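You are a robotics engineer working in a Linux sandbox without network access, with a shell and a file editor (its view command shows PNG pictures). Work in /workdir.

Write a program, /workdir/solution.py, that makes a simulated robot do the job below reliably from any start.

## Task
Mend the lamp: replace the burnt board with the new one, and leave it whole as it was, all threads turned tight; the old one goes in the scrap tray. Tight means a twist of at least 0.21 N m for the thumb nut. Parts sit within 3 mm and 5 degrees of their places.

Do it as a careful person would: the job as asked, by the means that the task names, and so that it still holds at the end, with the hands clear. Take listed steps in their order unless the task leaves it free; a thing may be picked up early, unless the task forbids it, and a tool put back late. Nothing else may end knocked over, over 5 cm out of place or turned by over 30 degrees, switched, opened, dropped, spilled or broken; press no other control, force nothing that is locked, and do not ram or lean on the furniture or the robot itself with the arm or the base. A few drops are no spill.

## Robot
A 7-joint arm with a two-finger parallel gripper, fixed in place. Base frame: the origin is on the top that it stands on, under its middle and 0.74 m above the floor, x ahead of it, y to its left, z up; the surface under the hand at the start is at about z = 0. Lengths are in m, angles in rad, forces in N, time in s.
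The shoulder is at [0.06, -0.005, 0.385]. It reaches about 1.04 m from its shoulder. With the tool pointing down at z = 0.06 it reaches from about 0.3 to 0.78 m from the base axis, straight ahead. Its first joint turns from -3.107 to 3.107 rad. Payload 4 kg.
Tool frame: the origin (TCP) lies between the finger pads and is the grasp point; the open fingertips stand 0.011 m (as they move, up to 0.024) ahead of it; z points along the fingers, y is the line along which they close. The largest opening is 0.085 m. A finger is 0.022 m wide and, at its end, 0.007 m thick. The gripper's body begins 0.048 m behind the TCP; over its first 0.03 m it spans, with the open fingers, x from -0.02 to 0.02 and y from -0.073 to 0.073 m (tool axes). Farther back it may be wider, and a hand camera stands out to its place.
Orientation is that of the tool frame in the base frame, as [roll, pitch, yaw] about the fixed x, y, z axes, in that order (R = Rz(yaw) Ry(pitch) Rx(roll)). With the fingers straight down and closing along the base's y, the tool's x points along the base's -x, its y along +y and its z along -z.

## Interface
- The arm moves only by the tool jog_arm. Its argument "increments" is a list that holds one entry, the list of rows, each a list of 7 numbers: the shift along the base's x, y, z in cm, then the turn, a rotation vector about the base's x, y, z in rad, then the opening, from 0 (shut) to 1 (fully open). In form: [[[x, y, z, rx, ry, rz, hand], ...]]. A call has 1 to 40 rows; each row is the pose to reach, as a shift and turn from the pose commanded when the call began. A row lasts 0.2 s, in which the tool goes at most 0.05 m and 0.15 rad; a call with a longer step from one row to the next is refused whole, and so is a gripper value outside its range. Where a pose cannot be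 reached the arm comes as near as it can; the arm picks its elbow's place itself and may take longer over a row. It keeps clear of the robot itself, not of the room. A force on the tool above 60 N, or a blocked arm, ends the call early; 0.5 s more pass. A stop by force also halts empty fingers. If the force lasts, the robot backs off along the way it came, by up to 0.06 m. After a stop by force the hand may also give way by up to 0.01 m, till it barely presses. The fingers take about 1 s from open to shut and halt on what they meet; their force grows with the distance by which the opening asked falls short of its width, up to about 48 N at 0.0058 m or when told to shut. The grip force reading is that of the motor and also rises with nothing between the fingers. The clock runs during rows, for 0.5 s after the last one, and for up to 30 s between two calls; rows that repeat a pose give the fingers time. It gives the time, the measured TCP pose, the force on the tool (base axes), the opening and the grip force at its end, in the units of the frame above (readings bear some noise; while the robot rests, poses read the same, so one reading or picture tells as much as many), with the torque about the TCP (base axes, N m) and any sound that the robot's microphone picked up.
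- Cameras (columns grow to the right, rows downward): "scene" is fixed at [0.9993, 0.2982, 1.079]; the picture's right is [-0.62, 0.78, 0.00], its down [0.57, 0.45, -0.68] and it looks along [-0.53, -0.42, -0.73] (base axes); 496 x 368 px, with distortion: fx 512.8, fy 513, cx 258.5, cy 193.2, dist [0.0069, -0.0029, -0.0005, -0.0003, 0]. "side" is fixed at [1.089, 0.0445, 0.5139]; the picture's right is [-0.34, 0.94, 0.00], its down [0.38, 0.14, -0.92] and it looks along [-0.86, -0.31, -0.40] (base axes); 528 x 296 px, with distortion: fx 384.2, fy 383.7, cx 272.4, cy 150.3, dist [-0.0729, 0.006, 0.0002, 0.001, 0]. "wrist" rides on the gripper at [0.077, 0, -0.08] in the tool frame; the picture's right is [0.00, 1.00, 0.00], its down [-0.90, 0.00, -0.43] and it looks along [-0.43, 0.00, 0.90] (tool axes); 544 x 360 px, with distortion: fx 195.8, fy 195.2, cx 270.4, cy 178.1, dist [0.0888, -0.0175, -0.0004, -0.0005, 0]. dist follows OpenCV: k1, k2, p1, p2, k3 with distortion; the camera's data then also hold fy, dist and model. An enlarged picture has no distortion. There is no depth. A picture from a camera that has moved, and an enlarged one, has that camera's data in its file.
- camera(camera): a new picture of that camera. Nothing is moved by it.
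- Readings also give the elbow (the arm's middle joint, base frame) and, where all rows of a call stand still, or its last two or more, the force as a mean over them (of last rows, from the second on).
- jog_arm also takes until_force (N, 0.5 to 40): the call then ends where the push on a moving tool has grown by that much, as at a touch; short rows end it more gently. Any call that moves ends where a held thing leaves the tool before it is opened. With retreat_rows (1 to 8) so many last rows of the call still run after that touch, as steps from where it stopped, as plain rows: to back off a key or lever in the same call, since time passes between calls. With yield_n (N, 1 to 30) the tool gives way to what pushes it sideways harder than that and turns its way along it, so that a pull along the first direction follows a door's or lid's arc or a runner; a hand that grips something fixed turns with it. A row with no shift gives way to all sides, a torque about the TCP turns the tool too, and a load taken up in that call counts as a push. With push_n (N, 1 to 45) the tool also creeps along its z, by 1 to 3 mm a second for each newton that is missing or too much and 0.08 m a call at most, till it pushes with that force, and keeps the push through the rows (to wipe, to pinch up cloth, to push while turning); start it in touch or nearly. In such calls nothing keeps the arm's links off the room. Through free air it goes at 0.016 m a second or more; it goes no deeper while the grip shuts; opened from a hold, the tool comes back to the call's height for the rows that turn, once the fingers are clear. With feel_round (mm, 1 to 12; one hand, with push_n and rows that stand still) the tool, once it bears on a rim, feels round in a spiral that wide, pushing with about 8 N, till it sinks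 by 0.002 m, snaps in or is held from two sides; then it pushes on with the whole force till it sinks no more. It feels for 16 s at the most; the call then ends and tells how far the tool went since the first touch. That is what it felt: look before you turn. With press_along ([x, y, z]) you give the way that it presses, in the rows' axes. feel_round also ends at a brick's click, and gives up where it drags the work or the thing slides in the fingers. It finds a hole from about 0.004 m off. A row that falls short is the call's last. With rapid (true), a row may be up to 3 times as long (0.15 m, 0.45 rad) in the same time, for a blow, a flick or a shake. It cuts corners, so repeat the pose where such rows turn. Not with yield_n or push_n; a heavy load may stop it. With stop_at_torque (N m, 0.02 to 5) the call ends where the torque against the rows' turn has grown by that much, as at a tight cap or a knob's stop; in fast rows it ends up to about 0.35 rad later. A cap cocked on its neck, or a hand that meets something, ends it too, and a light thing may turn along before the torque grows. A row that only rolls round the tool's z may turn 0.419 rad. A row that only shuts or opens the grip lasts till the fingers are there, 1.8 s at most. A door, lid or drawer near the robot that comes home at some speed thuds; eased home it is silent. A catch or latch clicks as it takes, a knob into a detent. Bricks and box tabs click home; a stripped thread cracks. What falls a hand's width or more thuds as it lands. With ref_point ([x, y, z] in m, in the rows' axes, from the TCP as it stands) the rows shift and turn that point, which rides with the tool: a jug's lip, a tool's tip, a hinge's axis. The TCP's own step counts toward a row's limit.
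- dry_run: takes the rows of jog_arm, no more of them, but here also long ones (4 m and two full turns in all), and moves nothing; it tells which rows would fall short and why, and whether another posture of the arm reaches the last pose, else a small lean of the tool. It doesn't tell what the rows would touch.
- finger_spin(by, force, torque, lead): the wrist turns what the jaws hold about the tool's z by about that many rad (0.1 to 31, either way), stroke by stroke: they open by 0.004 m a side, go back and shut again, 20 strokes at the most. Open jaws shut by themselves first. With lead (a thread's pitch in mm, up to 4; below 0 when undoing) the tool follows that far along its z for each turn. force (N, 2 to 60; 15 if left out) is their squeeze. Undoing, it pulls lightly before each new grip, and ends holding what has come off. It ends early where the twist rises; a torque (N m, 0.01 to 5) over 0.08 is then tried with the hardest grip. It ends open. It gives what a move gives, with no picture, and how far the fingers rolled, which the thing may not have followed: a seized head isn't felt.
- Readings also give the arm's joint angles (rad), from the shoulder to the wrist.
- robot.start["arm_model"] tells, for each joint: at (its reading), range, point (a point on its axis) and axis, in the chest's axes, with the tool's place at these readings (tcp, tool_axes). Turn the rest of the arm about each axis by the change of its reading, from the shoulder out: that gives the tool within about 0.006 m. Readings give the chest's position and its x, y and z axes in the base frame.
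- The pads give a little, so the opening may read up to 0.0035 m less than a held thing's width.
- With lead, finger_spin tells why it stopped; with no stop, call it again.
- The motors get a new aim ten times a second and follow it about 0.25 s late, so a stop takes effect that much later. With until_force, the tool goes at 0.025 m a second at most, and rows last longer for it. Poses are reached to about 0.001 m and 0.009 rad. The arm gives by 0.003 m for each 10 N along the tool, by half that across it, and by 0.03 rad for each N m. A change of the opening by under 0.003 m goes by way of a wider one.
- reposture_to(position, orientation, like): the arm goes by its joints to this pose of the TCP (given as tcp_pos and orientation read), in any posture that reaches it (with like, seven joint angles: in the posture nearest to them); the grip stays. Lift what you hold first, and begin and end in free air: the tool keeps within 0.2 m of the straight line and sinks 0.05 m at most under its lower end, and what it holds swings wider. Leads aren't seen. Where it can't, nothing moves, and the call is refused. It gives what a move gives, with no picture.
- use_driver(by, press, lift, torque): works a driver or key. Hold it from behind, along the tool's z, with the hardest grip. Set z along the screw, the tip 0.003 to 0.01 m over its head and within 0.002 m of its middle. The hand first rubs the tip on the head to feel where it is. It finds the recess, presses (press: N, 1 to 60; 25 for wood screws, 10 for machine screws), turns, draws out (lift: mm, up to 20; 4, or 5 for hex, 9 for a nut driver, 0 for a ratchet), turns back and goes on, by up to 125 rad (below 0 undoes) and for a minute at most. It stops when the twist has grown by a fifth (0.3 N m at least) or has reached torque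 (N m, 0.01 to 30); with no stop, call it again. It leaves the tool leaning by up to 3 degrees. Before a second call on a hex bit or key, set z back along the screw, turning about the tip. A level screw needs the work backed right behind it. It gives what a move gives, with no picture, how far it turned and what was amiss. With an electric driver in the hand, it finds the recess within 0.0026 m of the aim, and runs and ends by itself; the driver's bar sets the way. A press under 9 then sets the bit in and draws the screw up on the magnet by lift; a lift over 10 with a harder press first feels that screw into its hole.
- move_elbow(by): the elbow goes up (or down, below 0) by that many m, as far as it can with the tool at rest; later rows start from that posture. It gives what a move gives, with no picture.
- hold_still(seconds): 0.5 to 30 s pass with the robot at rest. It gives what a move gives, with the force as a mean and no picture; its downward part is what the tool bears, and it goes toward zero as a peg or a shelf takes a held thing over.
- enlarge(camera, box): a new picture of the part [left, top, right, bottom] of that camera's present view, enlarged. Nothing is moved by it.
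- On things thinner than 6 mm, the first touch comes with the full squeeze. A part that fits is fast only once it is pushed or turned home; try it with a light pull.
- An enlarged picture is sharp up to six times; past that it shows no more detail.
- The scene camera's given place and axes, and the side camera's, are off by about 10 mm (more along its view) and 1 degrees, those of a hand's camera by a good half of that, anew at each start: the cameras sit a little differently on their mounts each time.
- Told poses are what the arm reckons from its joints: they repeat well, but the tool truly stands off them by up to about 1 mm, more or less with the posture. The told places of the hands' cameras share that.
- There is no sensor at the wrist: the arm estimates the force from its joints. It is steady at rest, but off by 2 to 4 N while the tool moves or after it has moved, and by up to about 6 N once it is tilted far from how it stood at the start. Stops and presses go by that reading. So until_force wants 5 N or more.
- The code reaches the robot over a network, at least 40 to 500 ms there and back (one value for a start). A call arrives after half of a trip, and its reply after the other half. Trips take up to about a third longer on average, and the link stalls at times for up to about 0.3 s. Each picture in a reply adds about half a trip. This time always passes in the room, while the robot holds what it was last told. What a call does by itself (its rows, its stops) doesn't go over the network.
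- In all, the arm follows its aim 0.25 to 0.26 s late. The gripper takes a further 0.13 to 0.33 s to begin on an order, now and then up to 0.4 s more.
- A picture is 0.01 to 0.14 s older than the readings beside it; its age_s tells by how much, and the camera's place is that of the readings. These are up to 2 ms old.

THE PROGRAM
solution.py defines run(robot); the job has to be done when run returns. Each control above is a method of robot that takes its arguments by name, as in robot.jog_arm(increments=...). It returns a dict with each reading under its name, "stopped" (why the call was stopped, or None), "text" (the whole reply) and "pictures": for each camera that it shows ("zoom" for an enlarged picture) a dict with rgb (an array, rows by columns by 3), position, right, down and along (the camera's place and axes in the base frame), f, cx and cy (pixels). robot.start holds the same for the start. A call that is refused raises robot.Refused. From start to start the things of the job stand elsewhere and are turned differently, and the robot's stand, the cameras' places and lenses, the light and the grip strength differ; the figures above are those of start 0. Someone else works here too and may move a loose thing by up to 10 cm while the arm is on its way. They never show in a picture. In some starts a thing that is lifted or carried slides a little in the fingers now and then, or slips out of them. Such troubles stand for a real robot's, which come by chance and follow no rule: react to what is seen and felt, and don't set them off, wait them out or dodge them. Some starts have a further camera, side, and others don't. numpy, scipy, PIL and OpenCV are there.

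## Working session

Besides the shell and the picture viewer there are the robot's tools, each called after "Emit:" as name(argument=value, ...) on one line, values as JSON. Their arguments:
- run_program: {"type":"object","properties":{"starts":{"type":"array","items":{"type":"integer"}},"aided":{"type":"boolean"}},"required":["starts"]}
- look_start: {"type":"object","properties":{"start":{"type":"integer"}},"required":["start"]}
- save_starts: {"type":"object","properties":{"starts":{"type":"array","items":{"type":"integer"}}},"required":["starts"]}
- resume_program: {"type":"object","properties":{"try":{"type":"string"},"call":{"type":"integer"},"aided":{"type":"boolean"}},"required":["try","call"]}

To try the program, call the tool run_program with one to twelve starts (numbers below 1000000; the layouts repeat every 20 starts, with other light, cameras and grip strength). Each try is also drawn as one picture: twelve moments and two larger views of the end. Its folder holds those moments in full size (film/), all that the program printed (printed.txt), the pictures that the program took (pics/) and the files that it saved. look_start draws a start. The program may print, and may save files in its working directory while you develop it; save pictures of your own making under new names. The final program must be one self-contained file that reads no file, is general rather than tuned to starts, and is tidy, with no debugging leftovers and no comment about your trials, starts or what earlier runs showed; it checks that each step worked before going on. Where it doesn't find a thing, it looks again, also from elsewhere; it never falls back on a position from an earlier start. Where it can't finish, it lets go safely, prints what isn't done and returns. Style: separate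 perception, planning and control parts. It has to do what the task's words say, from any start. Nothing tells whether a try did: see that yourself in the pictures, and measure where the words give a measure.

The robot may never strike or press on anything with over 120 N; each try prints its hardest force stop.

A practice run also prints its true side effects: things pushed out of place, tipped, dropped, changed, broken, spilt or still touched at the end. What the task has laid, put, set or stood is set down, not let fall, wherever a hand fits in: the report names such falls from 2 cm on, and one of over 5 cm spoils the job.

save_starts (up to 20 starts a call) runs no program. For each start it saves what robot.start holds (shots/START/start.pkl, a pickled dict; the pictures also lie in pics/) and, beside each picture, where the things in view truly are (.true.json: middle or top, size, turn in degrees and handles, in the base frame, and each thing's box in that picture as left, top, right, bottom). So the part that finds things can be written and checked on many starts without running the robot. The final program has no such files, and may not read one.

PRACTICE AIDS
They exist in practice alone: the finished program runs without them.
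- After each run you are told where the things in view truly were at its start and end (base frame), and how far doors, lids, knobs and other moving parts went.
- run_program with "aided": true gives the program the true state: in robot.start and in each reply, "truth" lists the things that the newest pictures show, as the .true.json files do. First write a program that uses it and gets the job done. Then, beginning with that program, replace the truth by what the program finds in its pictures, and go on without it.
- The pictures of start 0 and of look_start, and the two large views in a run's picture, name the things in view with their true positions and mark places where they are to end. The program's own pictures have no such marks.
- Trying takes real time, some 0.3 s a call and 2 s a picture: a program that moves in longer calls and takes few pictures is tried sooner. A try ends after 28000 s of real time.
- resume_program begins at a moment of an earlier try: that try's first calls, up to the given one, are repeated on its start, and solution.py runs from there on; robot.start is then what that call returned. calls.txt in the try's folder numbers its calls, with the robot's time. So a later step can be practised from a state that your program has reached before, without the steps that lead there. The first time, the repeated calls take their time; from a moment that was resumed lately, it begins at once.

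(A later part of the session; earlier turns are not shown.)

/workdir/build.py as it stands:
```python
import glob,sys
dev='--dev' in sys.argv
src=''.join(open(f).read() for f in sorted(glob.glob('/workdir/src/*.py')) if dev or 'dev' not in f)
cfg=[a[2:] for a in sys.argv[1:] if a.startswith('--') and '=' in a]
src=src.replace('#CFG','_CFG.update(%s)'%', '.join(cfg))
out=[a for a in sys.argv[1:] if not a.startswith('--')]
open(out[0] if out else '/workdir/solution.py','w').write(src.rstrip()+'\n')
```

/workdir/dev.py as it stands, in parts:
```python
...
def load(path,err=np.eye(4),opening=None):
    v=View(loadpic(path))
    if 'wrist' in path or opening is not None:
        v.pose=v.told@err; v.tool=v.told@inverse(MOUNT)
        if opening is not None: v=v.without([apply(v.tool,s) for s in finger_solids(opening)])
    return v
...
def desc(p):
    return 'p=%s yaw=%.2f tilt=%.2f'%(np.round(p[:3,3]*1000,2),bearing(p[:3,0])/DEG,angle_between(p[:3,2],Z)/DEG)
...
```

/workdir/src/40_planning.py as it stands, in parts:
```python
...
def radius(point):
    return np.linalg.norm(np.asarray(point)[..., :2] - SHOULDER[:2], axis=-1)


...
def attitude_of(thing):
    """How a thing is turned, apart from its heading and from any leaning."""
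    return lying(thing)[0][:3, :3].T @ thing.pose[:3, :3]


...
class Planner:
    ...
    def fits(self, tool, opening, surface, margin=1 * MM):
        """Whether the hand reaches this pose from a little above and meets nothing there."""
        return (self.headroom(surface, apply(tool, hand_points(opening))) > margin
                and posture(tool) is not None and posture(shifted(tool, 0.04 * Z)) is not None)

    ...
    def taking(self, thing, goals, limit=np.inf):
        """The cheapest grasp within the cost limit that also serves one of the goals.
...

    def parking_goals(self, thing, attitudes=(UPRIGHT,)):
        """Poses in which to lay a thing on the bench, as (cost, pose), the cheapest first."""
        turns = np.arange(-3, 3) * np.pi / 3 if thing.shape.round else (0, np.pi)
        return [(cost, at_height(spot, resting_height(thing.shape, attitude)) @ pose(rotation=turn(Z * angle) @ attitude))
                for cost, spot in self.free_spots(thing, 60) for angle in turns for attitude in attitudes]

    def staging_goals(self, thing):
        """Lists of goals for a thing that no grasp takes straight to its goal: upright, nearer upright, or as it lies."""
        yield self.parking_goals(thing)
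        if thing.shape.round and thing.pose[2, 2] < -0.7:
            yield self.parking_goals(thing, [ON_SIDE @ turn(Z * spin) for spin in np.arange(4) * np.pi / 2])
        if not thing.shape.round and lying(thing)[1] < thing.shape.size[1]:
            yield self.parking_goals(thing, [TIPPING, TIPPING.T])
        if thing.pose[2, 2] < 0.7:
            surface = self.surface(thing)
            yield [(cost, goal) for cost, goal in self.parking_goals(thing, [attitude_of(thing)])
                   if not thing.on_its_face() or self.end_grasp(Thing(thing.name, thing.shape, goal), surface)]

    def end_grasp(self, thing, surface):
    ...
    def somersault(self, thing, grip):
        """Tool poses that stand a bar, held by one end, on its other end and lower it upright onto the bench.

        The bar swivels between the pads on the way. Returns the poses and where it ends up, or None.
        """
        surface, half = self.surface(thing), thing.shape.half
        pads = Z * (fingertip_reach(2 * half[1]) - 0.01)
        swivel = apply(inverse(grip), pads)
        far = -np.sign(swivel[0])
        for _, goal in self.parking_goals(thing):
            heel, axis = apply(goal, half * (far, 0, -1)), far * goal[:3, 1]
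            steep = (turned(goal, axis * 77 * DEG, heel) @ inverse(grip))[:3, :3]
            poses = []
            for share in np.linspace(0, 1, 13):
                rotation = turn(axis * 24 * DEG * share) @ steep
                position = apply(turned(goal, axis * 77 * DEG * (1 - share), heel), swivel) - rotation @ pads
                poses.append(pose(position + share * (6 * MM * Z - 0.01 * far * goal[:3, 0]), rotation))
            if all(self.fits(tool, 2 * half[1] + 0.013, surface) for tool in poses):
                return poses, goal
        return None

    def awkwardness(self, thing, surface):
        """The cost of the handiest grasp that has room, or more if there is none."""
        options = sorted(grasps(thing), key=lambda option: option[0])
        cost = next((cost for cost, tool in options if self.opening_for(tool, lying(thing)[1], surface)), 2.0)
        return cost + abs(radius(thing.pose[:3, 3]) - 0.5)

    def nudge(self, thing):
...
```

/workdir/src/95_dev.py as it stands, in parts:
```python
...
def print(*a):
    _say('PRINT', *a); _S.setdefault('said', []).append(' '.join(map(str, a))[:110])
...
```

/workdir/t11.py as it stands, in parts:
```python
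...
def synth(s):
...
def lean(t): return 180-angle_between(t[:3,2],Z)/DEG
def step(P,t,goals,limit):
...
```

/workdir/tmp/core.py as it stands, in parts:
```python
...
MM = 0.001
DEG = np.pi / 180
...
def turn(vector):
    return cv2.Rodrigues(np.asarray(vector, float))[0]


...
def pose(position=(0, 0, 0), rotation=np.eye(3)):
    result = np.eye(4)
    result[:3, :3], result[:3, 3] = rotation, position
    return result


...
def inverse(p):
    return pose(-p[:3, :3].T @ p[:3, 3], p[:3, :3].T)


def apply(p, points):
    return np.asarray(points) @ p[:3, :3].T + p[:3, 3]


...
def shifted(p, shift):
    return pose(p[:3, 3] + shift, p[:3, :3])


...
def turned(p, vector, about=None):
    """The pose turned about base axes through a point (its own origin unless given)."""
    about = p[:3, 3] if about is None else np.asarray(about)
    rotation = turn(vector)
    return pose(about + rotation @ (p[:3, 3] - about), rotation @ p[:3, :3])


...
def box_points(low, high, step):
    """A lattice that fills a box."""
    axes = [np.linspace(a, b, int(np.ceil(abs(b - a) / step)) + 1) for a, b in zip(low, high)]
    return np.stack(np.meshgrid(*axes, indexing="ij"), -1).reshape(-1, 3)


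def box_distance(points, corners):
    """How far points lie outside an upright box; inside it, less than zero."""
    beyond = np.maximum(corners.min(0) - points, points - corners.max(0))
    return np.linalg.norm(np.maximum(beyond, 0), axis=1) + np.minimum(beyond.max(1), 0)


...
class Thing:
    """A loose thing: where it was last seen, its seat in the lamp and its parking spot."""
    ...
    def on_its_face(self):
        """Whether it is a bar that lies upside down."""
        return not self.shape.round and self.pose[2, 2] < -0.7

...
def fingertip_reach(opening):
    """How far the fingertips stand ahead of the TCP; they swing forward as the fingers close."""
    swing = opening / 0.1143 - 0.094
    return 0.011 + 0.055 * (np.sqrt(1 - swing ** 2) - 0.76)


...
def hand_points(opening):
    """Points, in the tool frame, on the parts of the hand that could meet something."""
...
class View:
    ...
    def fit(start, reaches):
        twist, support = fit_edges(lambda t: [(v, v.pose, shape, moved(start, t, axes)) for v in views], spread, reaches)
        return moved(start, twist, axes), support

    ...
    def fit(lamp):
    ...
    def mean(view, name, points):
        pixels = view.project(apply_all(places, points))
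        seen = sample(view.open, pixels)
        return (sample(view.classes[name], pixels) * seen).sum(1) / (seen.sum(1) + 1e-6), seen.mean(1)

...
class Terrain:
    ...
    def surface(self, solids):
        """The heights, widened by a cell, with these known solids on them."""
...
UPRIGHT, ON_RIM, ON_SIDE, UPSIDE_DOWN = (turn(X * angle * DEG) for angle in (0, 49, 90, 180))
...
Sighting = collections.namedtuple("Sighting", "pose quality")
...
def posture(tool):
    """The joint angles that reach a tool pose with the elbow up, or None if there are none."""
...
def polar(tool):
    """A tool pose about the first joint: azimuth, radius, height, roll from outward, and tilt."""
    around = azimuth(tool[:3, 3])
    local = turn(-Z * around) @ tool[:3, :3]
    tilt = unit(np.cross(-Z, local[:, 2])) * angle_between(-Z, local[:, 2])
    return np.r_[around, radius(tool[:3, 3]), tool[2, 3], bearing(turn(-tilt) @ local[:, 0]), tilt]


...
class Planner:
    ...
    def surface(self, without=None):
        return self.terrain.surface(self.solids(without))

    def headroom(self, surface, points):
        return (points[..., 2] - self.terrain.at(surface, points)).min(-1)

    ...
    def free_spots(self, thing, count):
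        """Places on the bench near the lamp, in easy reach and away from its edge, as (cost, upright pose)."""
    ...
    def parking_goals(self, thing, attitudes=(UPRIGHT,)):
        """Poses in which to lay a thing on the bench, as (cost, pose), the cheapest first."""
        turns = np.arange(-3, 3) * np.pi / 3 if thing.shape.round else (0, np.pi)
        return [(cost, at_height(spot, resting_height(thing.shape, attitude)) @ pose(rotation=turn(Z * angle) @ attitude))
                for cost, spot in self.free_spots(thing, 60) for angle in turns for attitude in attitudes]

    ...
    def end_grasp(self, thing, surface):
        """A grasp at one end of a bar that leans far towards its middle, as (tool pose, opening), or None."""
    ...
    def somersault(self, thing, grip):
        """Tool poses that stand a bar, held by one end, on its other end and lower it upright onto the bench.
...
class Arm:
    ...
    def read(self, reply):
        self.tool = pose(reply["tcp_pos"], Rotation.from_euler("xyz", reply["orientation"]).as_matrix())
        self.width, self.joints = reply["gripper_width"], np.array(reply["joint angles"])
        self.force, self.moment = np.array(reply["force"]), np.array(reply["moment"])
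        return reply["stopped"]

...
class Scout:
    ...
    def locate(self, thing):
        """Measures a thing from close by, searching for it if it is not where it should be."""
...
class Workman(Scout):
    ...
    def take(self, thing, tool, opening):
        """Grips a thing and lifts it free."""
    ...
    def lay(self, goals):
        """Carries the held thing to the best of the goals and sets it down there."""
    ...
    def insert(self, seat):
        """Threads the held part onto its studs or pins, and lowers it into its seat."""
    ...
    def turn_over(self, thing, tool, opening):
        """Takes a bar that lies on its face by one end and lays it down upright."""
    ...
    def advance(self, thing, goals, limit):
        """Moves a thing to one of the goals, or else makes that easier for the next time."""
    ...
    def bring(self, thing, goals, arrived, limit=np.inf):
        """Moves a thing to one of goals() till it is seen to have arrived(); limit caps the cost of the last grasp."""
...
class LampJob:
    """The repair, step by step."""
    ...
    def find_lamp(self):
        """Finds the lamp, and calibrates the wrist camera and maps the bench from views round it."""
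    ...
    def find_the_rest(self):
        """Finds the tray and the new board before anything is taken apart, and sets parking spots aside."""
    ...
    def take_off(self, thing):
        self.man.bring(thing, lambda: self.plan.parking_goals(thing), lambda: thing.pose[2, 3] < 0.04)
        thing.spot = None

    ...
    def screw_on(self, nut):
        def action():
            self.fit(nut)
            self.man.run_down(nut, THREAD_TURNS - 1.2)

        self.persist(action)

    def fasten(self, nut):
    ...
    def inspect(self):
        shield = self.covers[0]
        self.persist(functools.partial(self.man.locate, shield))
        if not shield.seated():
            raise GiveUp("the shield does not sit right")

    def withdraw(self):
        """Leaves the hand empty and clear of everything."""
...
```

```bash
cd /workdir && cat > t12.py <<'EOF'
from t11 import *
for s in (0,1,2,3,5,6,8,10,16,19):
  out=[]
  for name in ('new','shield'):
    P,th=synth(s); b=th[name]
    for k in ('window','reflector','burnt','new'):
        if name=='shield': th[k].pose=th[k].seat if k!='burnt' else th['tray'].pose
    sp=P.free_spots(b,1)[0][1]; b.pose=sp@pose(rotation=turn(Z*0.7)@UPSIDE_DOWN); t=time.time()
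    r=P.end_grasp(b,P.surface(b)); txt=name
    if not r:
        txt+=' '+step(P,b,[],0.4)[1]; r=P.end_grasp(b,P.surface(b))
    m=r and P.somersault(b,inverse(r[0])@b.pose)
    out.append(txt+' end %s som %s %.0fs'%(r and round(lean(r[0])),m and (round(lean(m[0][0])),round(lean(m[0][-1])),round(polar(m[0][0])[3],1)),time.time()-t))
  print(s,out)
P,th=synth(6); b=th['new']; b.pose=P.free_spots(b,1)[0][1]@pose(rotation=UPSIDE_DOWN); r=P.end_grasp(b,P.surface(b))
if r:
  grip=inverse(r[0])@b.pose; half=b.shape.half; surface=P.surface(b)
  pads = Z * (fingertip_reach(2 * half[1]) - 0.01); swivel = apply(inverse(grip), pads); far = -np.sign(swivel[0]); print(swivel)
  for _,goal in P.parking_goals(b)[:4]:
    heel, axis = apply(goal, half * (far, 0, -1)), far * goal[:3, 1]
    steep = (turned(goal, axis * 77 * DEG, heel) @ inverse(grip))[:3, :3]
    for share in (0,0.5,1):
        rotation = turn(axis * 24 * DEG * share) @ steep
        position = apply(turned(goal, axis * 77 * DEG * (1 - share), heel), swivel) - rotation @ pads
        t=pose(position + share * (6 * MM * Z - 0.01 * far * goal[:3, 0]), rotation); print(desc(t),polar(t)[3].round(1),P.headroom(surface,apply(t,hand_points(0.049))).round(3),posture(t) is not None)
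EOF
python3 t12.py
```

```text
0 ['new park(l0 x0->l0) end 60 som None 2s', 'shield park(l0 x0->l0) end 60 som None 2s']
1 ['new park(l0 x0->l0) end 60 som None 2s', 'shield end 60 som None 0s']
2 ['new park(l0 x0->l0) end 60 som None 2s', 'shield park(l0 x0->l0) end 60 som None 2s']
3 ['new end 52 som None 0s', 'shield park(l0 x0->l0) end 52 som None 2s']
5 ['new park(l0 x0->l0) end 60 som None 2s', 'shield park(l0 x0->l0) end 60 som None 2s']
6 ['new STUCK end None som None 1s', 'shield park(l0 x0->l0) end 60 som None 2s']
8 ['new end 52 som None 1s', 'shield end 60 som None 1s']
10 ['new park(l0 x0->l0) end 60 som None 2s', 'shield end 60 som None 0s']
16 ['new park(l0 x0->l0) end 60 som None 2s', 'shield end 60 som None 0s']
19 ['new end 52 som None 0s', 'shield end 60 som None 0s']
```

```bash
cd /workdir && sed -i "s/P,th=synth(6); b=th\['new'\]; b.pose=P.free_spots(b,1)\[0\]\[1\]@pose(rotation=UPSIDE_DOWN)/P,th=synth(19); b=th['new']; b.pose=P.free_spots(b,1)[0][1]@pose(rotation=turn(Z*.7)@UPSIDE_DOWN)/; s/^for s in (0,1,2,3,5,6,8,10,16,19)/for s in map(int,sys.argv[1:])/" t12.py && python3 t12.py
```

```text
[-0.0482  0.     -0.0083]
p=[401.37 203.04 118.48] yaw=135.00 tilt=129.00 1.8 0.075 True
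p=[354.39 250.02  83.95] yaw=135.00 tilt=141.00 1.7 0.061 True
p=[334.76 269.65  18.12] yaw=135.00 tilt=153.00 1.6 -0.006 True
p=[358.63 245.78 118.48] yaw=-45.00 tilt=129.00 -1.5 -0.165 True
p=[405.61 198.8   83.95] yaw=-45.00 tilt=141.00 -1.3 -0.226 True
p=[425.24 179.17  18.12] yaw=-45.00 tilt=153.00 -1.2 -0.266 True
p=[411.98 213.65 118.48] yaw=135.00 tilt=129.00 1.8 0.075 True
p=[365.   260.63  83.95] yaw=135.00 tilt=141.00 1.6 0.061 True
p=[345.36 280.26  18.12] yaw=135.00 tilt=153.00 1.6 -0.006 True
p=[369.23 256.39 118.48] yaw=-45.00 tilt=129.00 -1.5 -0.165 True
p=[416.21 209.41  83.95] yaw=-45.00 tilt=141.00 -1.3 -0.226 True
p=[435.85 189.78  18.12] yaw=-45.00 tilt=153.00 -1.3 -0.266 True
```

```bash
cd /workdir && python3 - <<'EOF'
p='src/40_planning.py'; s=open(p).read()
a=s.index('        surface, half = self.surface(thing), thing.shape.half\n'); b=s.index('    def awkwardness(')
s=s[:a]+'''        surface, half = self.surface(thing), thing.shape.half
        tip, opening = fingertip_reach(2 * half[1]), 2 * half[1] + 0.013
        pad = apply(inverse(grip), box_points((-0.011, 0, tip - 0.037), (0.011, 0, tip), 2 * MM))
        swivel = pad[np.argsort(box_distance(pad, thing.shape.corners * (1, 9, 1)))[:50]].mean(0)
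        far = -np.sign(swivel[0])
        for _, goal in self.parking_goals(thing, count=400):
            heel, axis = apply(goal, half * (far, 0, -1)), far * goal[:3, 1]
            steep = (turned(goal, axis * 77 * DEG, heel) @ inverse(grip))[:3, :3]
            poses = []
            for share in np.linspace(1, 0, 13):
                rotation = turn(axis * 26 * DEG * share) @ steep
                at = apply(turned(goal, axis * 77 * DEG * (1 - share), heel), swivel) - 0.01 * share * far * goal[:3, 0]
                tool = pose(at - rotation @ apply(grip, swivel), rotation)
                tool = shifted(tool, Z * max(4 * MM - apply(tool, hand_points(2 * half[1]))[:, 2].min(), 0))
                if not self.fits(tool, opening, surface):
                    break
                poses.insert(0, tool)
            else:
                return poses, goal
        return None

'''+s[b:]
s=s.replace("def parking_goals(self, thing, attitudes=(UPRIGHT,)):","def parking_goals(self, thing, attitudes=(UPRIGHT,), count=60):")
s=s.replace("self.free_spots(thing, 60) for","self.free_spots(thing, count) for")
s=s.replace("for cost, goal in self.parking_goals(thing, [attitude_of(thing)])\n","for cost, goal in self.parking_goals(thing, [attitude_of(thing)], 200)\n")
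open(p,'w').write(s)
EOF
python3 t12.py 0 1 2 3 5 6 8 10 16 19 | head -10
```

```text
0 ['new park(l0 x0->l0) end 60 som (43, 17, np.float64(-1.7)) 3s', 'shield park(l0 x0->l0) end 60 som (43, 17, np.float64(0.1)) 5s']
1 ['new park(l0 x0->l0) end 60 som (43, 17, np.float64(2.2)) 4s', 'shield end 60 som (43, 17, np.float64(-0.4)) 1s']
2 ['new park(l0 x0->l0) end 60 som (43, 17, np.float64(2.0)) 3s', 'shield park(l0 x0->l0) end 60 som (43, 17, np.float64(2.6)) 4s']
3 ['new end 52 som (51, 25, np.float64(1.7)) 1s', 'shield park(l0 x0->l0) end 52 som (51, 25, np.float64(2.4)) 6s']
5 ['new park(l0 x0->l0) end 60 som (43, 17, np.float64(-0.6)) 2s', 'shield park(l0 x0->l0) end 60 som (43, 17, np.float64(0.6)) 3s']
6 ['new STUCK end None som None 1s', 'shield park(l0 x0->l0) end 60 som (43, 17, np.float64(2.6)) 5s']
8 ['new end 52 som (51, 25, np.float64(-2.2)) 0s', 'shield end 60 som (43, 17, np.float64(0.0)) 1s']
10 ['new park(l0 x0->l0) end 60 som None 2s', 'shield end 60 som (43, 17, np.float64(0.1)) 1s']
16 ['new park(l0 x0->l0) end 60 som (43, 17, np.float64(-1.1)) 4s', 'shield end 60 som (43, 17, np.float64(-0.0)) 0s']
19 ['new end 52 som (51, 25, np.float64(1.8)) 0s', 'shield end 60 som (43, 17, np.float64(2.5)) 0s']
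```

```bash
cd /workdir && python3 - <<'EOF'
p='src/40_planning.py'; s=open(p).read()
s=s.replace('''            surface = self.surface(thing)
            yield [(cost, goal) for cost, goal in self.parking_goals(thing, [attitude_of(thing)], 200)
                   if not thing.on_its_face() or self.end_grasp(Thing(thing.name, thing.shape, goal), surface)]
''','''            surface, goals = self.surface(thing), self.parking_goals(thing, [attitude_of(thing)], 800)
            yield list(itertools.islice(((cost, goal) for cost, goal in goals if not thing.on_its_face()
                                         or self.end_grasp(Thing(thing.name, thing.shape, goal), surface)), 24))
''')
s=s.replace("self.parking_goals(thing, count=400)","self.parking_goals(thing, count=800)")
open(p,'w').write(s)
import pickle
tab={s:pickle.load(open(f'shots/{s}/start.pkl','rb'))['tcp_pos'] for s in range(20)}
open('src/96_dev_scen.py','w').write('''

_TCP=%r
def _which(robot): return min(_TCP,key=lambda s:np.linalg.norm(np.subtract(_TCP[s],robot.start['tcp_pos'])))
def _begin(robot):
    job=LampJob(robot); job.find_lamp(); job.find_the_rest(); return job,job.man,job.plan
def _nuts(robot):
    job,man,plan=_begin(robot); a,b=job.nuts
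    job.take_off(a); job.screw_on(a); job.fasten(b); job.fasten(a); job.fasten(b); job.inspect(); job.withdraw()
def _put(job,thing,atts):
    man,plan=job.man,job.plan
    man.locate(thing); goals=plan.parking_goals(thing,atts); man.take(thing,*plan.taking(thing,goals)); man.lay(goals); thing.lost=True
def _upright(job,thing):
    job.man.bring(thing,lambda:job.plan.parking_goals(thing),lambda:thing.pose[2,2]>.99 and thing.pose[2,3]<.02)
def _nutflip(robot):
    job,man,plan=_begin(robot); a,b=job.nuts
    job.take_off(a); side=[ON_SIDE @ turn(Z * spin) for spin in np.arange(4) * np.pi / 2]
    _put(job,a,side); _put(job,a,[UPSIDE_DOWN]); job.fit(a); job.withdraw()
def _barflip(robot):
    job,man,plan=_begin(robot); b=job.new
    for t in plan.things: t.spot=None
    for k in range(2):
        man.locate(b); b.pose=b.pose@pose(rotation=UPSIDE_DOWN) if b.pose[2,2]>0 else b.pose
        if k==0:
            real=man.confirm; fake=pose(rotation=UPSIDE_DOWN)
            def conf(thing,view):
                thing.pose=thing.pose@fake; r=real(thing,view); thing.pose=thing.pose@fake; return Sighting(r.pose@fake,r.quality)
            man.confirm=conf; man.check_grip=lambda:True
            g=plan.end_grasp(b,plan.surface(b))
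            if not g: man.advance(b,[],0.4); man.locate(b); g=plan.end_grasp(b,plan.surface(b))
            man.turn_over(b,*g); del man.confirm, man.check_grip
        else: _upright(job,b)
    job.withdraw()
def _far(robot):
    job,man,plan=_begin(robot); b=job.new
    man.bring(b,lambda:plan.parking_goals(b),lambda:b.handled and .33<radius(b.pose[:3,3])<.68); job.withdraw()
def mixed(robot):
    {6:_nuts,1:_nutflip,12:_nutflip,19:_barflip,8:_barflip}.get(_which(robot),_far)(robot)
'''%tab)
print(len({tuple(v) for v in tab.values()}))
EOF
python3 build.py --dev --scenario='"mixed"' && python3 -c "import solution"
```

```text
20
```

Emit:
run_program(starts=[6,1,19,3,13,7], aided=true)

```text
start 6: the program ran to its end; ended at 574 s after 341 calls; force stops 0; side effects: none; picture: runs/018_start6/film.png
truly, at the start (base frame, m): board middle [0.303, 0.328, 0.009], turned -166.0 degrees; reflector middle [0.4, 0.137, 0.08], turned 0.0 degrees; lamp window middle [0.4, 0.137, 0.093], turned 0.0 degrees; amber shield middle [0.4, 0.137, 0.096], turned 0.0 degrees; thumb nut middle [0.315, 0.137, 0.113], turned 0.0 degrees; thumb nut middle [0.485, 0.137, 0.113], turned 0.0 degrees; burnt board middle [0.4, 0.137, 0.064], turned 0.0 degrees; scrap top [0.78, 0.19, 0.004], turned 0.0 degrees; lid middle [0.68, 0.0, 0.164], turned -7.0 degrees; leaflet middle [0.435, 0.506, 0.133], turned -1.0 degrees; full ink bottle middle [0.68, 0.0, 0.084], turned -7.0 degrees
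truly, at the end (base frame, m): board middle [0.303, 0.328, 0.009], turned -166.0 degrees; reflector middle [0.4, 0.137, 0.08], turned 0.0 degrees; lamp window middle [0.4, 0.137, 0.093], turned 0.0 degrees; amber shield middle [0.4, 0.137, 0.096], turned 0.0 degrees; thumb nut middle [0.315, 0.137, 0.113], turned 0.0 degrees; thumb nut middle [0.485, 0.137, 0.113], turned 67.0 degrees; burnt board middle [0.4, 0.137, 0.064], turned 0.0 degrees; scrap top [0.78, 0.19, 0.004], turned 0.0 degrees; lid middle [0.68, 0.0, 0.164], turned -7.0 degrees; full ink bottle middle [0.68, 0.0, 0.084], turned -7.0 degrees; leaflet middle [0.435, 0.506, 0.133], turned -1.0 degrees
3 lines; last: The second thumb nut stands a twist of 0.51 N m.

start 1: the program ran to its end; ended at 292 s after 128 calls; force stops 0; side effects: none; picture: runs/018_start1/film.png
truly, at the start (base frame, m): board middle [0.217, 0.236, 0.009], turned -29.0 degrees; reflector middle [0.327, 0.38, 0.08], turned 45.0 degrees; lamp window middle [0.327, 0.38, 0.093], turned 45.0 degrees; amber shield middle [0.327, 0.38, 0.096], turned 45.0 degrees; thumb nut middle [0.267, 0.32, 0.113], turned 45.0 degrees; thumb nut middle [0.387, 0.44, 0.113], turned 45.0 degrees; burnt board middle [0.327, 0.38, 0.064], turned 45.0 degrees; scrap top [0.558, 0.686, 0.004], turned 45.0 degrees; leaflet middle [0.043, 0.562, 0.133], turned 53.0 degrees
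truly, at the end (base frame, m): board middle [0.217, 0.236, 0.009], turned -29.0 degrees; reflector middle [0.327, 0.38, 0.08], turned 45.0 degrees; lamp window middle [0.327, 0.38, 0.093], turned 45.0 degrees; amber shield middle [0.327, 0.38, 0.096], turned 45.0 degrees; thumb nut middle [0.267, 0.32, 0.113], turned 45.0 degrees; thumb nut middle [0.382, 0.54, 0.01], turned 93.0 degrees; burnt board middle [0.327, 0.38, 0.064], turned 45.0 degrees; scrap top [0.558, 0.686, 0.004], turned 45.0 degrees; full ink bottle middle [0.622, 0.481, 0.084], turned 38.0 degrees; scrap tray middle [0.558, 0.686, 0.015], turned 45.0 degrees; lid middle [0.622, 0.481, 0.164], turned 38.0 degrees; leaflet middle [0.043, 0.562, 0.133], turned 53.0 degrees
~~~~~~~~~~~^^^^^^^
  File "solution.py", line 2038, in _nutflip
    _put(job,a,side); _put(job,a,[UPSIDE_DOWN]); job.fit(a); job.withdraw()
    ~~~~^^^^^^^^^^^^
  File "solution.py", line 2032, in _put
    man.locate(thing); goals=plan.parking_goals(thing,atts); man.take(thing,*plan.taking(thing,goals)); man.lay(goals); thing.lost=True
                                                             ~~~~~~~~^^^^^^^^^^^^^^^^^^^^^^^^^^^^^^^^^
TypeError: Value after * must be an iterable, not NoneType

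0 lines; last:

start 19: the program ran to its end; ended at 376 s after 163 calls; force stops 0; side effects: none; picture: runs/018_start19/film.png
truly, at the start (base frame, m): board middle [0.135, 0.262, 0.009], turned -95.0 degrees; reflector middle [0.38, -0.115, 0.08], turned -45.0 degrees; amber shield middle [0.38, -0.115, 0.096], turned -45.0 degrees; thumb nut middle [0.32, -0.055, 0.113], turned -45.0 degrees; thumb nut middle [0.44, -0.175, 0.113], turned -45.0 degrees; burnt board middle [0.38, -0.115, 0.064], turned -45.0 degrees; scrap top [0.686, -0.346, 0.004], turned -45.0 degrees; leaflet middle [0.526, 0.127, 0.133], turned -56.0 degrees
truly, at the end (base frame, m): board middle [0.33, -0.235, 0.009], turned 135.0 degrees; reflector middle [0.38, -0.115, 0.08], turned -45.0 degrees; amber shield middle [0.38, -0.115, 0.096], turned -45.0 degrees; thumb nut middle [0.32, -0.055, 0.113], turned -45.0 degrees; thumb nut middle [0.44, -0.175, 0.113], turned -45.0 degrees; burnt board middle [0.38, -0.115, 0.064], turned -45.0 degrees; scrap top [0.686, -0.346, 0.004], turned -45.0 degrees; lid middle [0.481, -0.41, 0.164], turned -52.0 degrees; full ink bottle middle [0.481, -0.41, 0.084], turned -52.0 degrees; scrap tray middle [0.686, -0.346, 0.015], turned -45.0 degrees
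0 lines; last:

start 3: the program ran to its end; ended at 244 s after 125 calls; force stops 0; side effects: none; picture: runs/018_start3/film.png
truly, at the start (base frame, m): board middle [-0.003, 0.257, 0.009], turned 147.0 degrees; reflector middle [0.35, 0.187, 0.08], turned 0.0 degrees; lamp window middle [0.35, 0.187, 0.093], turned 0.0 degrees; amber shield middle [0.35, 0.187, 0.096], turned 0.0 degrees; thumb nut middle [0.265, 0.187, 0.113], turned 0.0 degrees; thumb nut middle [0.435, 0.187, 0.113], turned 0.0 degrees; burnt board middle [0.35, 0.187, 0.064], turned 0.0 degrees; scrap top [0.73, 0.24, 0.004], turned 0.0 degrees; lid middle [0.63, 0.05, 0.164], turned -7.0 degrees; full ink bottle middle [0.63, 0.05, 0.084], turned -7.0 degrees
truly, at the end (base frame, m): board middle [-0.003, 0.257, 0.009], turned 147.0 degrees; reflector middle [0.35, 0.187, 0.08], turned 0.0 degrees; lamp window middle [0.35, 0.187, 0.093], turned 0.0 degrees; amber shield middle [0.35, 0.187, 0.096], turned 0.0 degrees; thumb nut middle [0.265, 0.187, 0.113], turned 0.0 degrees; thumb nut middle [0.435, 0.187, 0.113], turned 0.0 degrees; burnt board middle [0.35, 0.187, 0.064], turned 0.0 degrees; scrap top [0.73, 0.24, 0.004], turned 0.0 degrees
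~~~~~~~~~~~~~~~~~~~~~~~~~~~~~~~~~~~~~~~~~~~~~~~~~~~~~~~~~~~~~~^^^^^^^
  File "solution.py", line 2056, in _far
    man.bring(b,lambda:plan.parking_goals(b),lambda:b.handled and .33<radius(b.pose[:3,3])<.68); job.withdraw()
    ~~~~~~~~~^^^^^^^^^^^^^^^^^^^^^^^^^^^^^^^^^^^^^^^^^^^^^^^^^^^^^^^^^^^^^^^^^^^^^^^^^^^^^^^^^^
  File "solution.py", line 1680, in bring
    raise GiveUp(f"the {thing.name} could not be put where it belongs")
<run_path>.GiveUp: the new board could not be put where it belongs

13 lines; last: Trying again: the arm cannot change its posture: it found no way there; nothing moved.

start 13: the program ran to its end; ended at 237 s after 103 calls; force stops 0; side effects: none; picture: runs/018_start13/film.png
truly, at the start (base frame, m): board middle [0.935, -0.201, 0.009], turned 124.0 degrees; reflector middle [0.55, -0.187, 0.08], turned -180.0 degrees; lamp window middle [0.55, -0.187, 0.093], turned -180.0 degrees; amber shield middle [0.55, -0.187, 0.096], turned -180.0 degrees; thumb nut middle [0.635, -0.187, 0.113], turned -180.0 degrees; thumb nut middle [0.465, -0.187, 0.113], turned -180.0 degrees; burnt board middle [0.55, -0.187, 0.064], turned -180.0 degrees; scrap top [0.17, -0.24, 0.004], turned -180.0 degrees; leaflet middle [0.437, -0.495, 0.133], turned 177.0 degrees; scrap tray middle [0.17, -0.24, 0.015], turned -180.0 degrees; lid middle [0.27, -0.05, 0.164], turned 173.0 degrees
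truly, at the end (base frame, m): board middle [0.355, -0.157, 0.009], turned 60.0 degrees; reflector middle [0.55, -0.187, 0.08], turned -180.0 degrees; amber shield middle [0.55, -0.187, 0.096], turned -180.0 degrees; thumb nut middle [0.635, -0.187, 0.113], turned -180.0 degrees; thumb nut middle [0.465, -0.187, 0.113], turned -180.0 degrees; burnt board middle [0.55, -0.187, 0.064], turned -180.0 degrees; scrap top [0.17, -0.24, 0.004], turned -180.0 degrees; lid middle [0.27, -0.05, 0.164], turned 173.0 degrees; full ink bottle middle [0.27, -0.05, 0.084], turned 173.0 degrees; scrap tray middle [0.17, -0.24, 0.015], turned -180.0 degrees; leaflet middle [0.437, -0.495, 0.133], turned 177.0 degrees
0 lines; last:

start 7: the program ran to its end; ended at 238 s after 106 calls; force stops 0; side effects: none; picture: runs/018_start7/film.png
truly, at the start (base frame, m): board middle [0.861, -0.33, 0.009], turned -156.0 degrees; reflector middle [0.5, -0.187, 0.08], turned -180.0 degrees; lamp window middle [0.5, -0.187, 0.093], turned -180.0 degrees; amber shield middle [0.5, -0.187, 0.096], turned -180.0 degrees; thumb nut middle [0.585, -0.187, 0.113], turned -180.0 degrees; thumb nut middle [0.415, -0.187, 0.113], turned -180.0 degrees; burnt board middle [0.5, -0.187, 0.064], turned -180.0 degrees; scrap top [0.12, -0.24, 0.004], turned -180.0 degrees; leaflet middle [0.421, -0.533, 0.133], turned 170.0 degrees; scrap tray middle [0.12, -0.24, 0.015], turned -180.0 degrees; lid middle [0.22, -0.05, 0.164], turned 173.0 degrees
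truly, at the end (base frame, m): board middle [0.711, -0.022, 0.009], turned -180.0 degrees; reflector middle [0.5, -0.187, 0.08], turned -180.0 degrees; lamp window middle [0.5, -0.187, 0.093], turned -180.0 degrees; amber shield middle [0.5, -0.187, 0.096], turned -180.0 degrees; thumb nut middle [0.585, -0.187, 0.113], turned -180.0 degrees; thumb nut middle [0.415, -0.187, 0.113], turned -180.0 degrees; burnt board middle [0.5, -0.187, 0.064], turned -180.0 degrees; scrap top [0.12, -0.24, 0.004], turned -180.0 degrees
1 lines; last: Trying again: the new board lies where the hand cannot get at it.
```

```bash
cd /workdir && echo == 19; cut -c1-215 runs/018_start19/log.txt | sed -n '8,70p' | grep -v "study\|^.*hunt"; echo == 3; cut -c1-215 runs/018_start3/log.txt | sed -n '4,32p'
```

```text
== 19
[19 40s]    -> (['(131.4 262.2 8.9 y-93.9 t180.0) q0.68', '(131.3 262.2 9.0 y86.2 t0.0) q0.53', '(131.5 261.3 18.0 y96.2 t90.0) q0.28'], 'err [-3.6  0.2 -0.1] yaw 1.1 true tilt 0')
[21 51s] reposture (159.8 366.7 380.0 y86.1 t180.0)  q [-0.3  0.7  0.4  0.9 -0.3  1.5 -0.2]
[31 65s]    confirm NEW_BOARD (134.7 260.4 8.9 y-95.3 t180.0) q0.00 err [-0.3 -1.6 -0.1] yaw -0.3 true tilt 0 from (131.4 262.2 8.9 y-93.9 t180.0)
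[37 72s]    confirm NEW_BOARD (133.5 261.4 9.0 y-95.4 t179.8) q0.00 err [-1.5 -0.6 -0. ] yaw -0.4 true tilt 0 from (131.4 262.2 8.9 y-93.9 t180.0)
[46 87s]    -> (['(135.4 261.2 9.0 y-94.7 t0.0) q0.73', '(465.3 227.4 18.0 y88.8 t90.0) q0.35', '(482.7 220.1 9.0 y-84.7 t180.0) q0.28'], 'err [ 0.4 -0.8  0. ] yaw 0.3 true tilt 0')
[55 105s]    -> (['(134.6 261.2 9.0 y84.7 t0.0) q0.68', '(135.9 261.1 9.0 y85.9 t179.9) q0.29', '(120.3 262.0 18.0 y79.4 t90.0) q0.15'], 'err [-0.4 -0.8  0. ] yaw -0.3 true tilt 0')
[55 105s]    -> [('shield', '(75.0 -135.0 7.0 y0.0 t0.0)'), ('window', '(210.0 60.0 6.0 y90.0 t0.0)'), ('reflecto', '(75.0 -225.0 7.0 y0.0 t0.0)'), ('first th', '(240.0 225.0 10.0 y0.0 t0.0)'), ('second t', '(-360.0
[58 114s]    confirm NEW_BOARD (135.2 261.1 9.0 y-95.1 t0.0) q0.90 err [ 0.2 -0.9  0. ] yaw -0.1 true tilt 0 from (134.6 261.2 9.0 y-95.3 t0.0)
[58 114s] take new board (135.4 264.1 26.9 y84.9 t170.0) 0.058  q [ 1.2  0.8 -0.2  2.   0.2  0.7  0. ]
[62 122s]    confirm NEW_BOARD (134.6 261.6 9.0 y-95.1 t0.0) q0.86 err [-0.4 -0.4  0. ] yaw -0.1 true tilt 0 from (135.2 261.1 9.0 y-95.1 t0.0)
[70 132s]    -> armed None
[76 149s]     jog_arm {'until_force': 6.0} stopped in row 6: the force on the tool changed by as much a [] z27.6 F [-1.0, -0.1, 2.0] Mz 0.08 w 0.036
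[78 152s]    -> ('let go at (348.8 -316.6 9.0 y105.4 t180.0)', 'tool (349.9 -318.6 62.4 y-74.6 t170.5)')
[82 157s]    confirm NEW_BOARD (349.6 -318.3 9.0 y105.1 t0.0) q0.89 err [ 0.6  1.7 -0. ] yaw 0.1 true tilt 0 from (348.8 -316.6 9.0 y105.4 t0.0)
[82 157s] turn_over new board (338.3 -276.5 25.2 y-74.9 t128.0) 0.058  q [-0.6  0.7  0.4  1.9 -0.4  0.6 -0.1]
[82 157s] take new board (338.3 -276.5 25.2 y-74.9 t128.0) 0.058  q [-0.6  0.7  0.4  1.9 -0.4  0.6 -0.1]
[86 163s]    confirm NEW_BOARD (350.9 -317.5 8.8 y105.2 t0.0) q0.83 err [ 1.9  2.5 -0.2] yaw 0.2 true tilt 0 from (349.6 -318.3 9.0 y105.1 t0.0)
[93 173s]    -> armed None
[96 182s]     jog_arm {'until_force': 6.0} stopped in row 6: the force on the tool changed by as much a [] z104.6 F [-0.2, 0.4, 0.2] Mz -0.04 w 0.036
[99 193s]    -> ('let go at (348.5 -274.2 9.0 y-14.6 t0.0)', 'tool (403.1 -287.6 64.5 y-14.6 t155.5)')
[102 199s] reposture (348.5 -274.2 380.0 y25.2 t180.0)  q [-1.4  0.8 -1.5  1.5 -2.4 -1.6  2.9]
[112 228s]    -> (['(362.1 -275.4 9.0 y-14.3 t180.0) q0.87', '(348.1 -272.0 9.0 y165.7 t179.8) q0.32', '(359.6 -285.4 17.9 y168.6 t90.0) q0.26'], 'err [0.1 0.6 0. ] yaw 0.7 true tilt 180')
[121 245s]    -> (['(361.9 -274.9 9.0 y-14.5 t180.0) q0.74', '(361.7 -275.1 10.1 y165.1 t176.4) q0.72', '(361.7 -275.1 10.2 y165.2 t176.2) q0.72'], 'err [-0.1  1.1  0. ] yaw 0.5 true tilt 180')
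[124 266s]    confirm NEW_BOARD (361.9 -276.1 9.0 y-14.4 t180.0) q0.92 err [-0.1 -0.1  0. ] yaw 0.6 true tilt 180 from (361.9 -274.9 9.0 y-14.5 t180.0)
[124 266s] turn_over new board (304.2 -261.3 23.5 y-14.4 t120.0) 0.058  q [-0.7  0.8  0.1  1.7 -0.1  0.8  0.6]
[124 266s] take new board (304.2 -261.3 23.5 y-14.4 t120.0) 0.058  q [-0.7  0.8  0.1  1.7 -0.1  0.8  0.6]
[128 274s]    confirm NEW_BOARD (362.4 -276.4 9.0 y-14.1 t180.0) q0.92 err [ 0.4 -0.4  0. ] yaw 0.9 true tilt 180 from (361.9 -276.1 9.0 y-14.4 t180.0)
[137 284s]    find_in_hand NEW_BOARD (362.4 -277.2 22.6 y-14.1 t179.4) q0.92 err [ 0.4 -1.2 -0.4] yaw -0.1 true tilt 180 from (362.4 -276.4 23.0 y-14.0 t179.9)
[137 284s]    -> grip x16.7 y0.8 z59.2 pitch -120.7 w0.0360
[137 284s]    -> armed None
[140 293s]     jog_arm {'until_force': 6.0} stopped in row 5: the force on the tool changed by as much a [] z121.8 F [0.4, -0.5, 0.1] Mz -0.01 w 0.036
[143 304s]    -> ('let go at (316.3 -221.4 9.0 y135.4 t0.0)', 'tool (367.8 -269.7 64.5 y-44.3 t162.2)')
[153 321s]    -> (['(330.5 -234.4 9.0 y135.5 t0.0) q0.78', '(390.8 318.8 33.6 y96.1 t75.6) q0.54', '(406.9 382.2 9.0 y-75.9 t180.0) q0.42'], 'err [ 0.5  0.6 -0. ] yaw 0.5 true tilt 0')
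[162 359s]    -> (['(330.3 -234.1 9.0 y-44.3 t0.0) q0.82', '(330.6 -234.3 10.1 y-44.3 t0.8) q0.78', '(330.6 -234.3 10.1 y135.7 t0.8) q0.78'], 'err [0.3 0.9 0. ] yaw 0.7 true tilt 0')
[163 376s] end; real 286 s
== 3
[13 30s]    -> ('(350.5 187.0 0.0 y-0.5 t0.0)', 'err [0.5 0.  0. ] yaw -0.5 true tilt 0', array([-1.4, -0.9,  3.8]), array([-0.15,  0.08, -0.04]), array([-0.0517,  0.025 ,  4.7941], dtype=float32))
[13 30s] find_the_rest  q [ 1.5  0.2  1.1  1.8 -0.2  1.2 -1.3]
[13 30s]    -> (['(730.8 237.2 14.8 y179.8 t0.0) q0.87', '(797.8 237.2 14.9 y179.9 t0.0) q0.29'], '')
[19 48s]    confirm TRAY (727.1 238.1 14.8 y179.2 t0.0) q0.92  from (730.8 237.2 14.8 y179.8 t0.0)
[19 48s]    -> (['(-2.3 260.4 9.0 y-33.2 t180.0) q0.68', '(-2.3 260.4 9.1 y146.9 t0.1) q0.65', '(-79.6 281.5 18.0 y-168.5 t90.0) q0.34'], 'err [0.7 3.4 0. ] yaw -0.2 true tilt 0')
[21 61s] reposture (86.9 379.0 380.0 y129.3 t180.0)  q [ 0.5  0.7  0.4  0.9 -0.2  1.6 -0.2]
[22 61s] PRINT Trying again: the arm cannot change its posture: it found no way there; nothing moved.
[22 61s] recover  q [ 0.5  0.7  0.4  0.9 -0.2  1.6 -0.2]
[32 86s]    confirm NEW_BOARD (-2.8 256.5 9.0 y-33.8 t180.0) q0.28 err [ 0.2 -0.5  0. ] yaw -0.8 true tilt 0 from (-2.3 260.4 9.0 y-33.2 t180.0)
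[35 92s]    confirm NEW_BOARD (-3.2 256.4 9.2 y-33.5 t179.9) q0.00 err [-0.2 -0.6  0.2] yaw -0.5 true tilt 0 from (-2.3 260.4 9.0 y-33.2 t180.0)
[35 92s] hunt new board  q [ 1.5  0.6 -0.4  2.2  0.3  0.6 -0.4]
[35 92s] study new board [-0.002  0.26   0.   ] {'close': False} q [ 1.5  0.6 -0.4  2.2  0.3  0.6 -0.4]
[40 104s] reposture (86.9 379.0 380.0 y85.9 t180.0)  q [ 1.2  0.2 -0.3  1.7  0.1  1.2 -1.3]
[42 106s] reposture (86.9 379.0 380.0 y154.7 t180.0)  q [ 1.3  0.2 -0.3  1.7  0.1  1.2 -1.3]
[43 106s]    -> (['(-3.8 256.3 9.0 y146.4 t0.0) q0.93', '(-5.9 253.0 18.0 y145.9 t90.0) q0.43', '(-94.7 273.2 18.0 y25.3 t90.0) q0.08'], 'err [-0.8 -0.7 -0. ] yaw -0.6 true tilt 0')
[43 106s] study new board [-0.004  0.256  0.009] {'close': True} q [ 1.3  0.2 -0.3  1.7  0.1  1.2 -1.3]
[44 108s] reposture (86.9 379.0 380.0 y17.2 t180.0)  q [ 1.2  0.2 -0.3  1.7  0.1  1.2 -1.3]
[46 110s] reposture (86.9 379.0 380.0 y85.9 t180.0)  q [ 1.2  0.2 -0.3  1.7  0.1  1.2 -1.3]
[48 112s] reposture (86.9 379.0 380.0 y154.7 t180.0)  q [ 1.2  0.2 -0.3  1.7  0.1  1.2 -1.3]
[51 112s] study new board [0.008 0.265 0.009] {'close': False} q [ 1.2  0.2 -0.3  1.7  0.1  1.2 -1.3]
[52 115s] reposture (86.9 379.0 380.0 y17.2 t180.0)  q [ 1.2  0.2 -0.3  1.7  0.1  1.2 -1.3]
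[54 117s] reposture (86.9 379.0 380.0 y85.9 t180.0)  q [ 1.2  0.2 -0.3  1.7  0.1  1.2 -1.3]
[56 118s] reposture (86.9 379.0 380.0 y154.7 t180.0)  q [ 1.2  0.2 -0.3  1.7  0.1  1.2 -1.3]
[57 118s] study new board [0.351 0.187 0.   ] {'close': False} q [ 1.2  0.2 -0.3  1.7  0.1  1.2 -1.3]
[58 120s] reposture (379.5 205.7 380.0 y-36.0 t180.0)  q [ 1.2  0.2 -0.3  1.7  0.1  1.2 -1.3]
[68 140s]    -> (['(-2.1 260.3 9.0 y146.8 t0.0) q0.63', '(-3.9 257.2 18.0 y151.1 t90.0) q0.34', '(-10.2 232.0 9.0 y178.3 t180.0) q0.31'], 'err [0.9 3.3 0. ] yaw -0.2 true tilt 0')
[68 140s] study new board [-0.002  0.26   0.009] {'close': True} q [ 0.1  0.5 -0.6  2.1  0.4  0.7  0.8]
[77 163s]    -> (['(-3.1 256.7 9.0 y-33.7 t0.0) q0.91', '(-3.1 256.7 9.0 y146.3 t179.9) q0.47', '(-8.0 249.2 18.0 y146.2 t90.0) q0.36'], 'err [-0.1 -0.3  0. ] yaw -0.7 true tilt 0')
[77 163s]    -> [('shield', '(-0.0 120.0 7.0 y0.0 t0.0)'), ('window', '(90.0 -135.0 6.0 y0.0 t0.0)'), ('reflecto', '(-255.0 195.0 7.0 y0.0 t0.0)'), ('first th', '(180.0 75.0 10.0 y0.0 t0.0)'), ('second t', '(-165.0 
```

```bash
cd /workdir && cut -c1-200 runs/018_start1/log.txt | sed -n '2,12p;22,30p' | grep -v "^ *File\|~~"; echo == 7;  cut -c1-230 runs/018_start7/log.txt | grep -v "study\|hunt\|armed" | sed -n '4,22p'; echo == 6; grep -n "strain\|PRINT\|torque" runs/018_start6/log.txt | cut -c1-170
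```

```text
[1 2s] reposture (325.8 377.9 380.0 y54.9 t180.0)  q [ 1.4  0.4 -0.2  1.4  0.1  1.4  1.5]
[13 28s]    -> ('(327.1 380.0 0.0 y44.4 t0.0)', 0.76)
[13 28s]    -> ('(327.1 380.0 0.0 y44.4 t0.0)', 'err [0.1 0.  0. ] yaw -0.6 true tilt 0', array([0.9, 1.1, 0.4]), array([-0.23, -0.26, -0.13]), array([-0.0543, -0.0132,  4.8317], dtype=float32))
[13 28s] find_the_rest  q [ 1.4  0.5  0.7  1.4 -0.3  1.4 -1.2]
[13 28s]    -> (['(560.2 682.9 15.0 y-136.1 t0.0) q0.69', '(625.2 743.0 15.0 y-137.8 t0.1) q0.33'], '')
[16 41s]    confirm TRAY (557.5 688.4 9.0 y-135.7 t2.4) q0.93  from (560.2 682.9 15.0 y-136.1 t0.0)
[16 41s]    -> (['(214.9 237.5 9.0 y150.7 t0.0) q0.86', '(214.4 236.2 18.0 y152.4 t90.0) q0.51', '(-97.0 404.1 9.0 y32.6 t179.9) q0.20'], 'err [-2.1  1.5 -0. ] yaw -0.3 true tilt 0')
[19 59s]    confirm NEW_BOARD (216.5 237.9 9.0 y150.9 t0.0) q0.86 err [-0.5  1.9 -0. ] yaw -0.1 true tilt 0 from (214.9 237.5 9.0 y150.7 t0.0)
[19 59s]    -> [('shield', '(15.0 -135.0 7.0 y0.0 t0.0)'), ('window', '(0.0 135.0 6.0 y0.0 t0.0)'), ('reflecto', '(60.0 -225.0 7.0 y0.0 t0.0)'), ('first th', '(150.0 75.0 10.0 y0.0 t0.0)'), ('second t
[23 67s]    confirm NUT (387.1 439.5 113.0 y44.4 t0.0) q0.91 err [ 0.1 -0.5  0. ] yaw -0.6 true tilt 0 from (387.8 439.5 113.0 y44.4 t0.0)
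[23 67s] take first thumb nut (387.1 439.5 129.1 y44.4 t180.0) 0.05  q [ 1.1  0.8  0.3  1.4 -0.2  1.   0. ]
[118 277s]     jog_arm {'until_force': 6.0} stopped in row 6: the force on the tool changed by as much a [] z27.2 F [0.8, -0.7, 0.0] Mz 0.23 w 0.0277
[120 281s]    -> ('let go at (381.8 538.6 10.0 y-75.6 t0.0)', 'tool (382.2 538.5 62.1 y38.7 t178.9)')
[125 287s]    confirm NUT (382.4 538.8 10.0 y-75.6 t0.0) q0.79 err [ 0.4 -1.2  0. ] yaw 11.4 true tilt 0 from (381.8 538.6 10.0 y-75.6 t0.0)
[128 290s]    confirm NUT (382.5 539.2 10.0 y-75.6 t0.0) q0.82 err [ 0.5 -0.8  0. ] yaw 11.4 true tilt 0 from (382.4 538.8 10.0 y-75.6 t0.0)
[128 290s] Traceback (most recent call last):
    try: (globals()[_CFG['scenario']] if _CFG['scenario'] else _run)(_Proxy(robot))
== 7
[13 26s]    -> ('(500.0 -186.0 0.0 y-0.2 t0.0)', 'err [-0.  1.  0.] yaw -0.2 true tilt 0', array([-3.9, -6. ,  2.9]), array([-0.04,  0.51,  0.35]), array([-0.0533,  0.0109,  4.8817], dtype=float32))
[13 26s] find_the_rest  q [ 0.   0.5  0.7  1.4 -0.3  1.4 -1.2]
[13 26s]    -> (['(121.7 -240.1 14.6 y-0.2 t0.1) q0.81', '(8.1 -246.2 15.0 y-169.6 t0.0) q0.15'], '')
[18 44s] reposture (154.6 -368.0 380.0 y-0.2 t180.0)  q [-0.7  0.2  0.7  1.7 -0.2  1.2  1.5]
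[24 55s] reposture (154.6 -368.0 380.0 y-0.2 t180.0)  q [-1.3  0.2  0.   1.7 -0.   1.2  1.3]
[28 61s]    confirm TRAY (120.4 -239.6 11.5 y0.1 t1.2) q0.96  from (121.7 -240.1 14.6 y-0.2 t0.1)
[28 61s]    -> (['(860.5 -329.3 9.0 y-156.6 t0.0) q0.84', '(860.6 -329.4 9.0 y-156.6 t180.0) q0.75', '(865.6 -339.5 18.0 y-157.6 t90.0) q0.45'], 'err [-0.5  0.7 -0. ] yaw -0.6 true tilt 0')
[30 72s] reposture (614.9 -228.3 380.0 y23.4 t180.0)  q [-1.3  0.2  0.1  1.7 -0.   1.2  1.3]
[34 80s]    confirm NEW_BOARD (860.3 -328.9 9.0 y-156.2 t0.0) q0.92 err [-0.7  1.1 -0. ] yaw -0.2 true tilt 0 from (860.5 -329.3 9.0 y-156.6 t0.0)
[34 80s]    -> [('shield', '(0.0 135.0 7.0 y-0.0 t0.0)'), ('window', '(0.0 -135.0 6.0 y-0.0 t0.0)'), ('reflecto', '(210.0 -0.0 7.0 y90.0 t0.0)'), ('first th', '(-165.0 -90.0 10.0 y-0.0 t0.0)'), ('second t', '(-150.0 75.0 10.0 y-0.
[36 82s]    confirm NEW_BOARD (860.3 -328.9 9.0 y-156.4 t0.0) q0.93 err [-0.7  1.1 -0. ] yaw -0.4 true tilt 0 from (860.3 -328.9 9.0 y-156.2 t0.0)
[36 82s] nudge new board  q [-0.4  1.3 -0.   0.5  0.   1.   0.8]
[36 82s] PRINT Trying again: the new board lies where the hand cannot get at it.
[36 82s] recover  q [-0.4  1.3 -0.   0.5  0.   1.   0.8]
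[46 102s]    -> (['(860.3 -328.8 9.0 y-156.3 t0.0) q0.90', '(497.6 -533.6 18.1 y-51.4 t90.0) q0.37', '(864.6 -331.9 18.0 y-143.9 t90.0) q0.16'], 'err [-0.7  1.2  0. ] yaw -0.3 true tilt 0')
[55 122s]    -> (['(860.4 -328.7 9.0 y-156.2 t0.0) q0.87', '(879.8 -349.3 18.0 y-121.1 t90.0) q0.07', '(804.5 -301.4 18.0 y-80.1 t90.0) q0.07'], 'err [-0.6  1.3 -0. ] yaw -0.2 true tilt 0')
[55 122s] nudge new board  q [-0.4  1.3 -0.   0.5  0.   1.   1.2]
[72 167s]    -> (['(828.4 -255.8 9.0 y22.9 t0.0) q0.92', '(510.0 -609.2 9.0 y-62.6 t179.9) q0.73', '(833.0 -266.5 17.9 y-138.0 t90.0) q0.10'], 'err [-0.6  1.2  0. ] yaw -0.1 true tilt 0')
[81 187s]    -> (['(828.5 -255.6 9.0 y-156.9 t0.0) q0.84', '(821.2 -235.3 17.9 y30.4 t90.0) q0.11', '(802.6 -317.8 18.0 y-66.2 t90.0) q0.06'], 'err [-0.5  1.4  0. ] yaw 0.1 true tilt 0')
== 6
44:[251 450s]    -> strain 0.57 of 0.38
46:[258 459s] PRINT The second thumb nut stands a twist of 0.57 N m.
50:[288 509s]     jog_arm {'stop_at_torque': 0.315} stopped in row 4: the torque grew by the amount asked; the c [] z130.5 F [0.6, 0.6, -0.1] Mz -0.37 w 0.0268
51:[300 524s]    -> strain 0.38 of 0.38
53:[307 531s] PRINT The first thumb nut stands a twist of 0.38 N m.
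57:[330 558s]    -> strain 0.51 of 0.38
59:[337 568s] PRINT The second thumb nut stands a twist of 0.51 N m.
```

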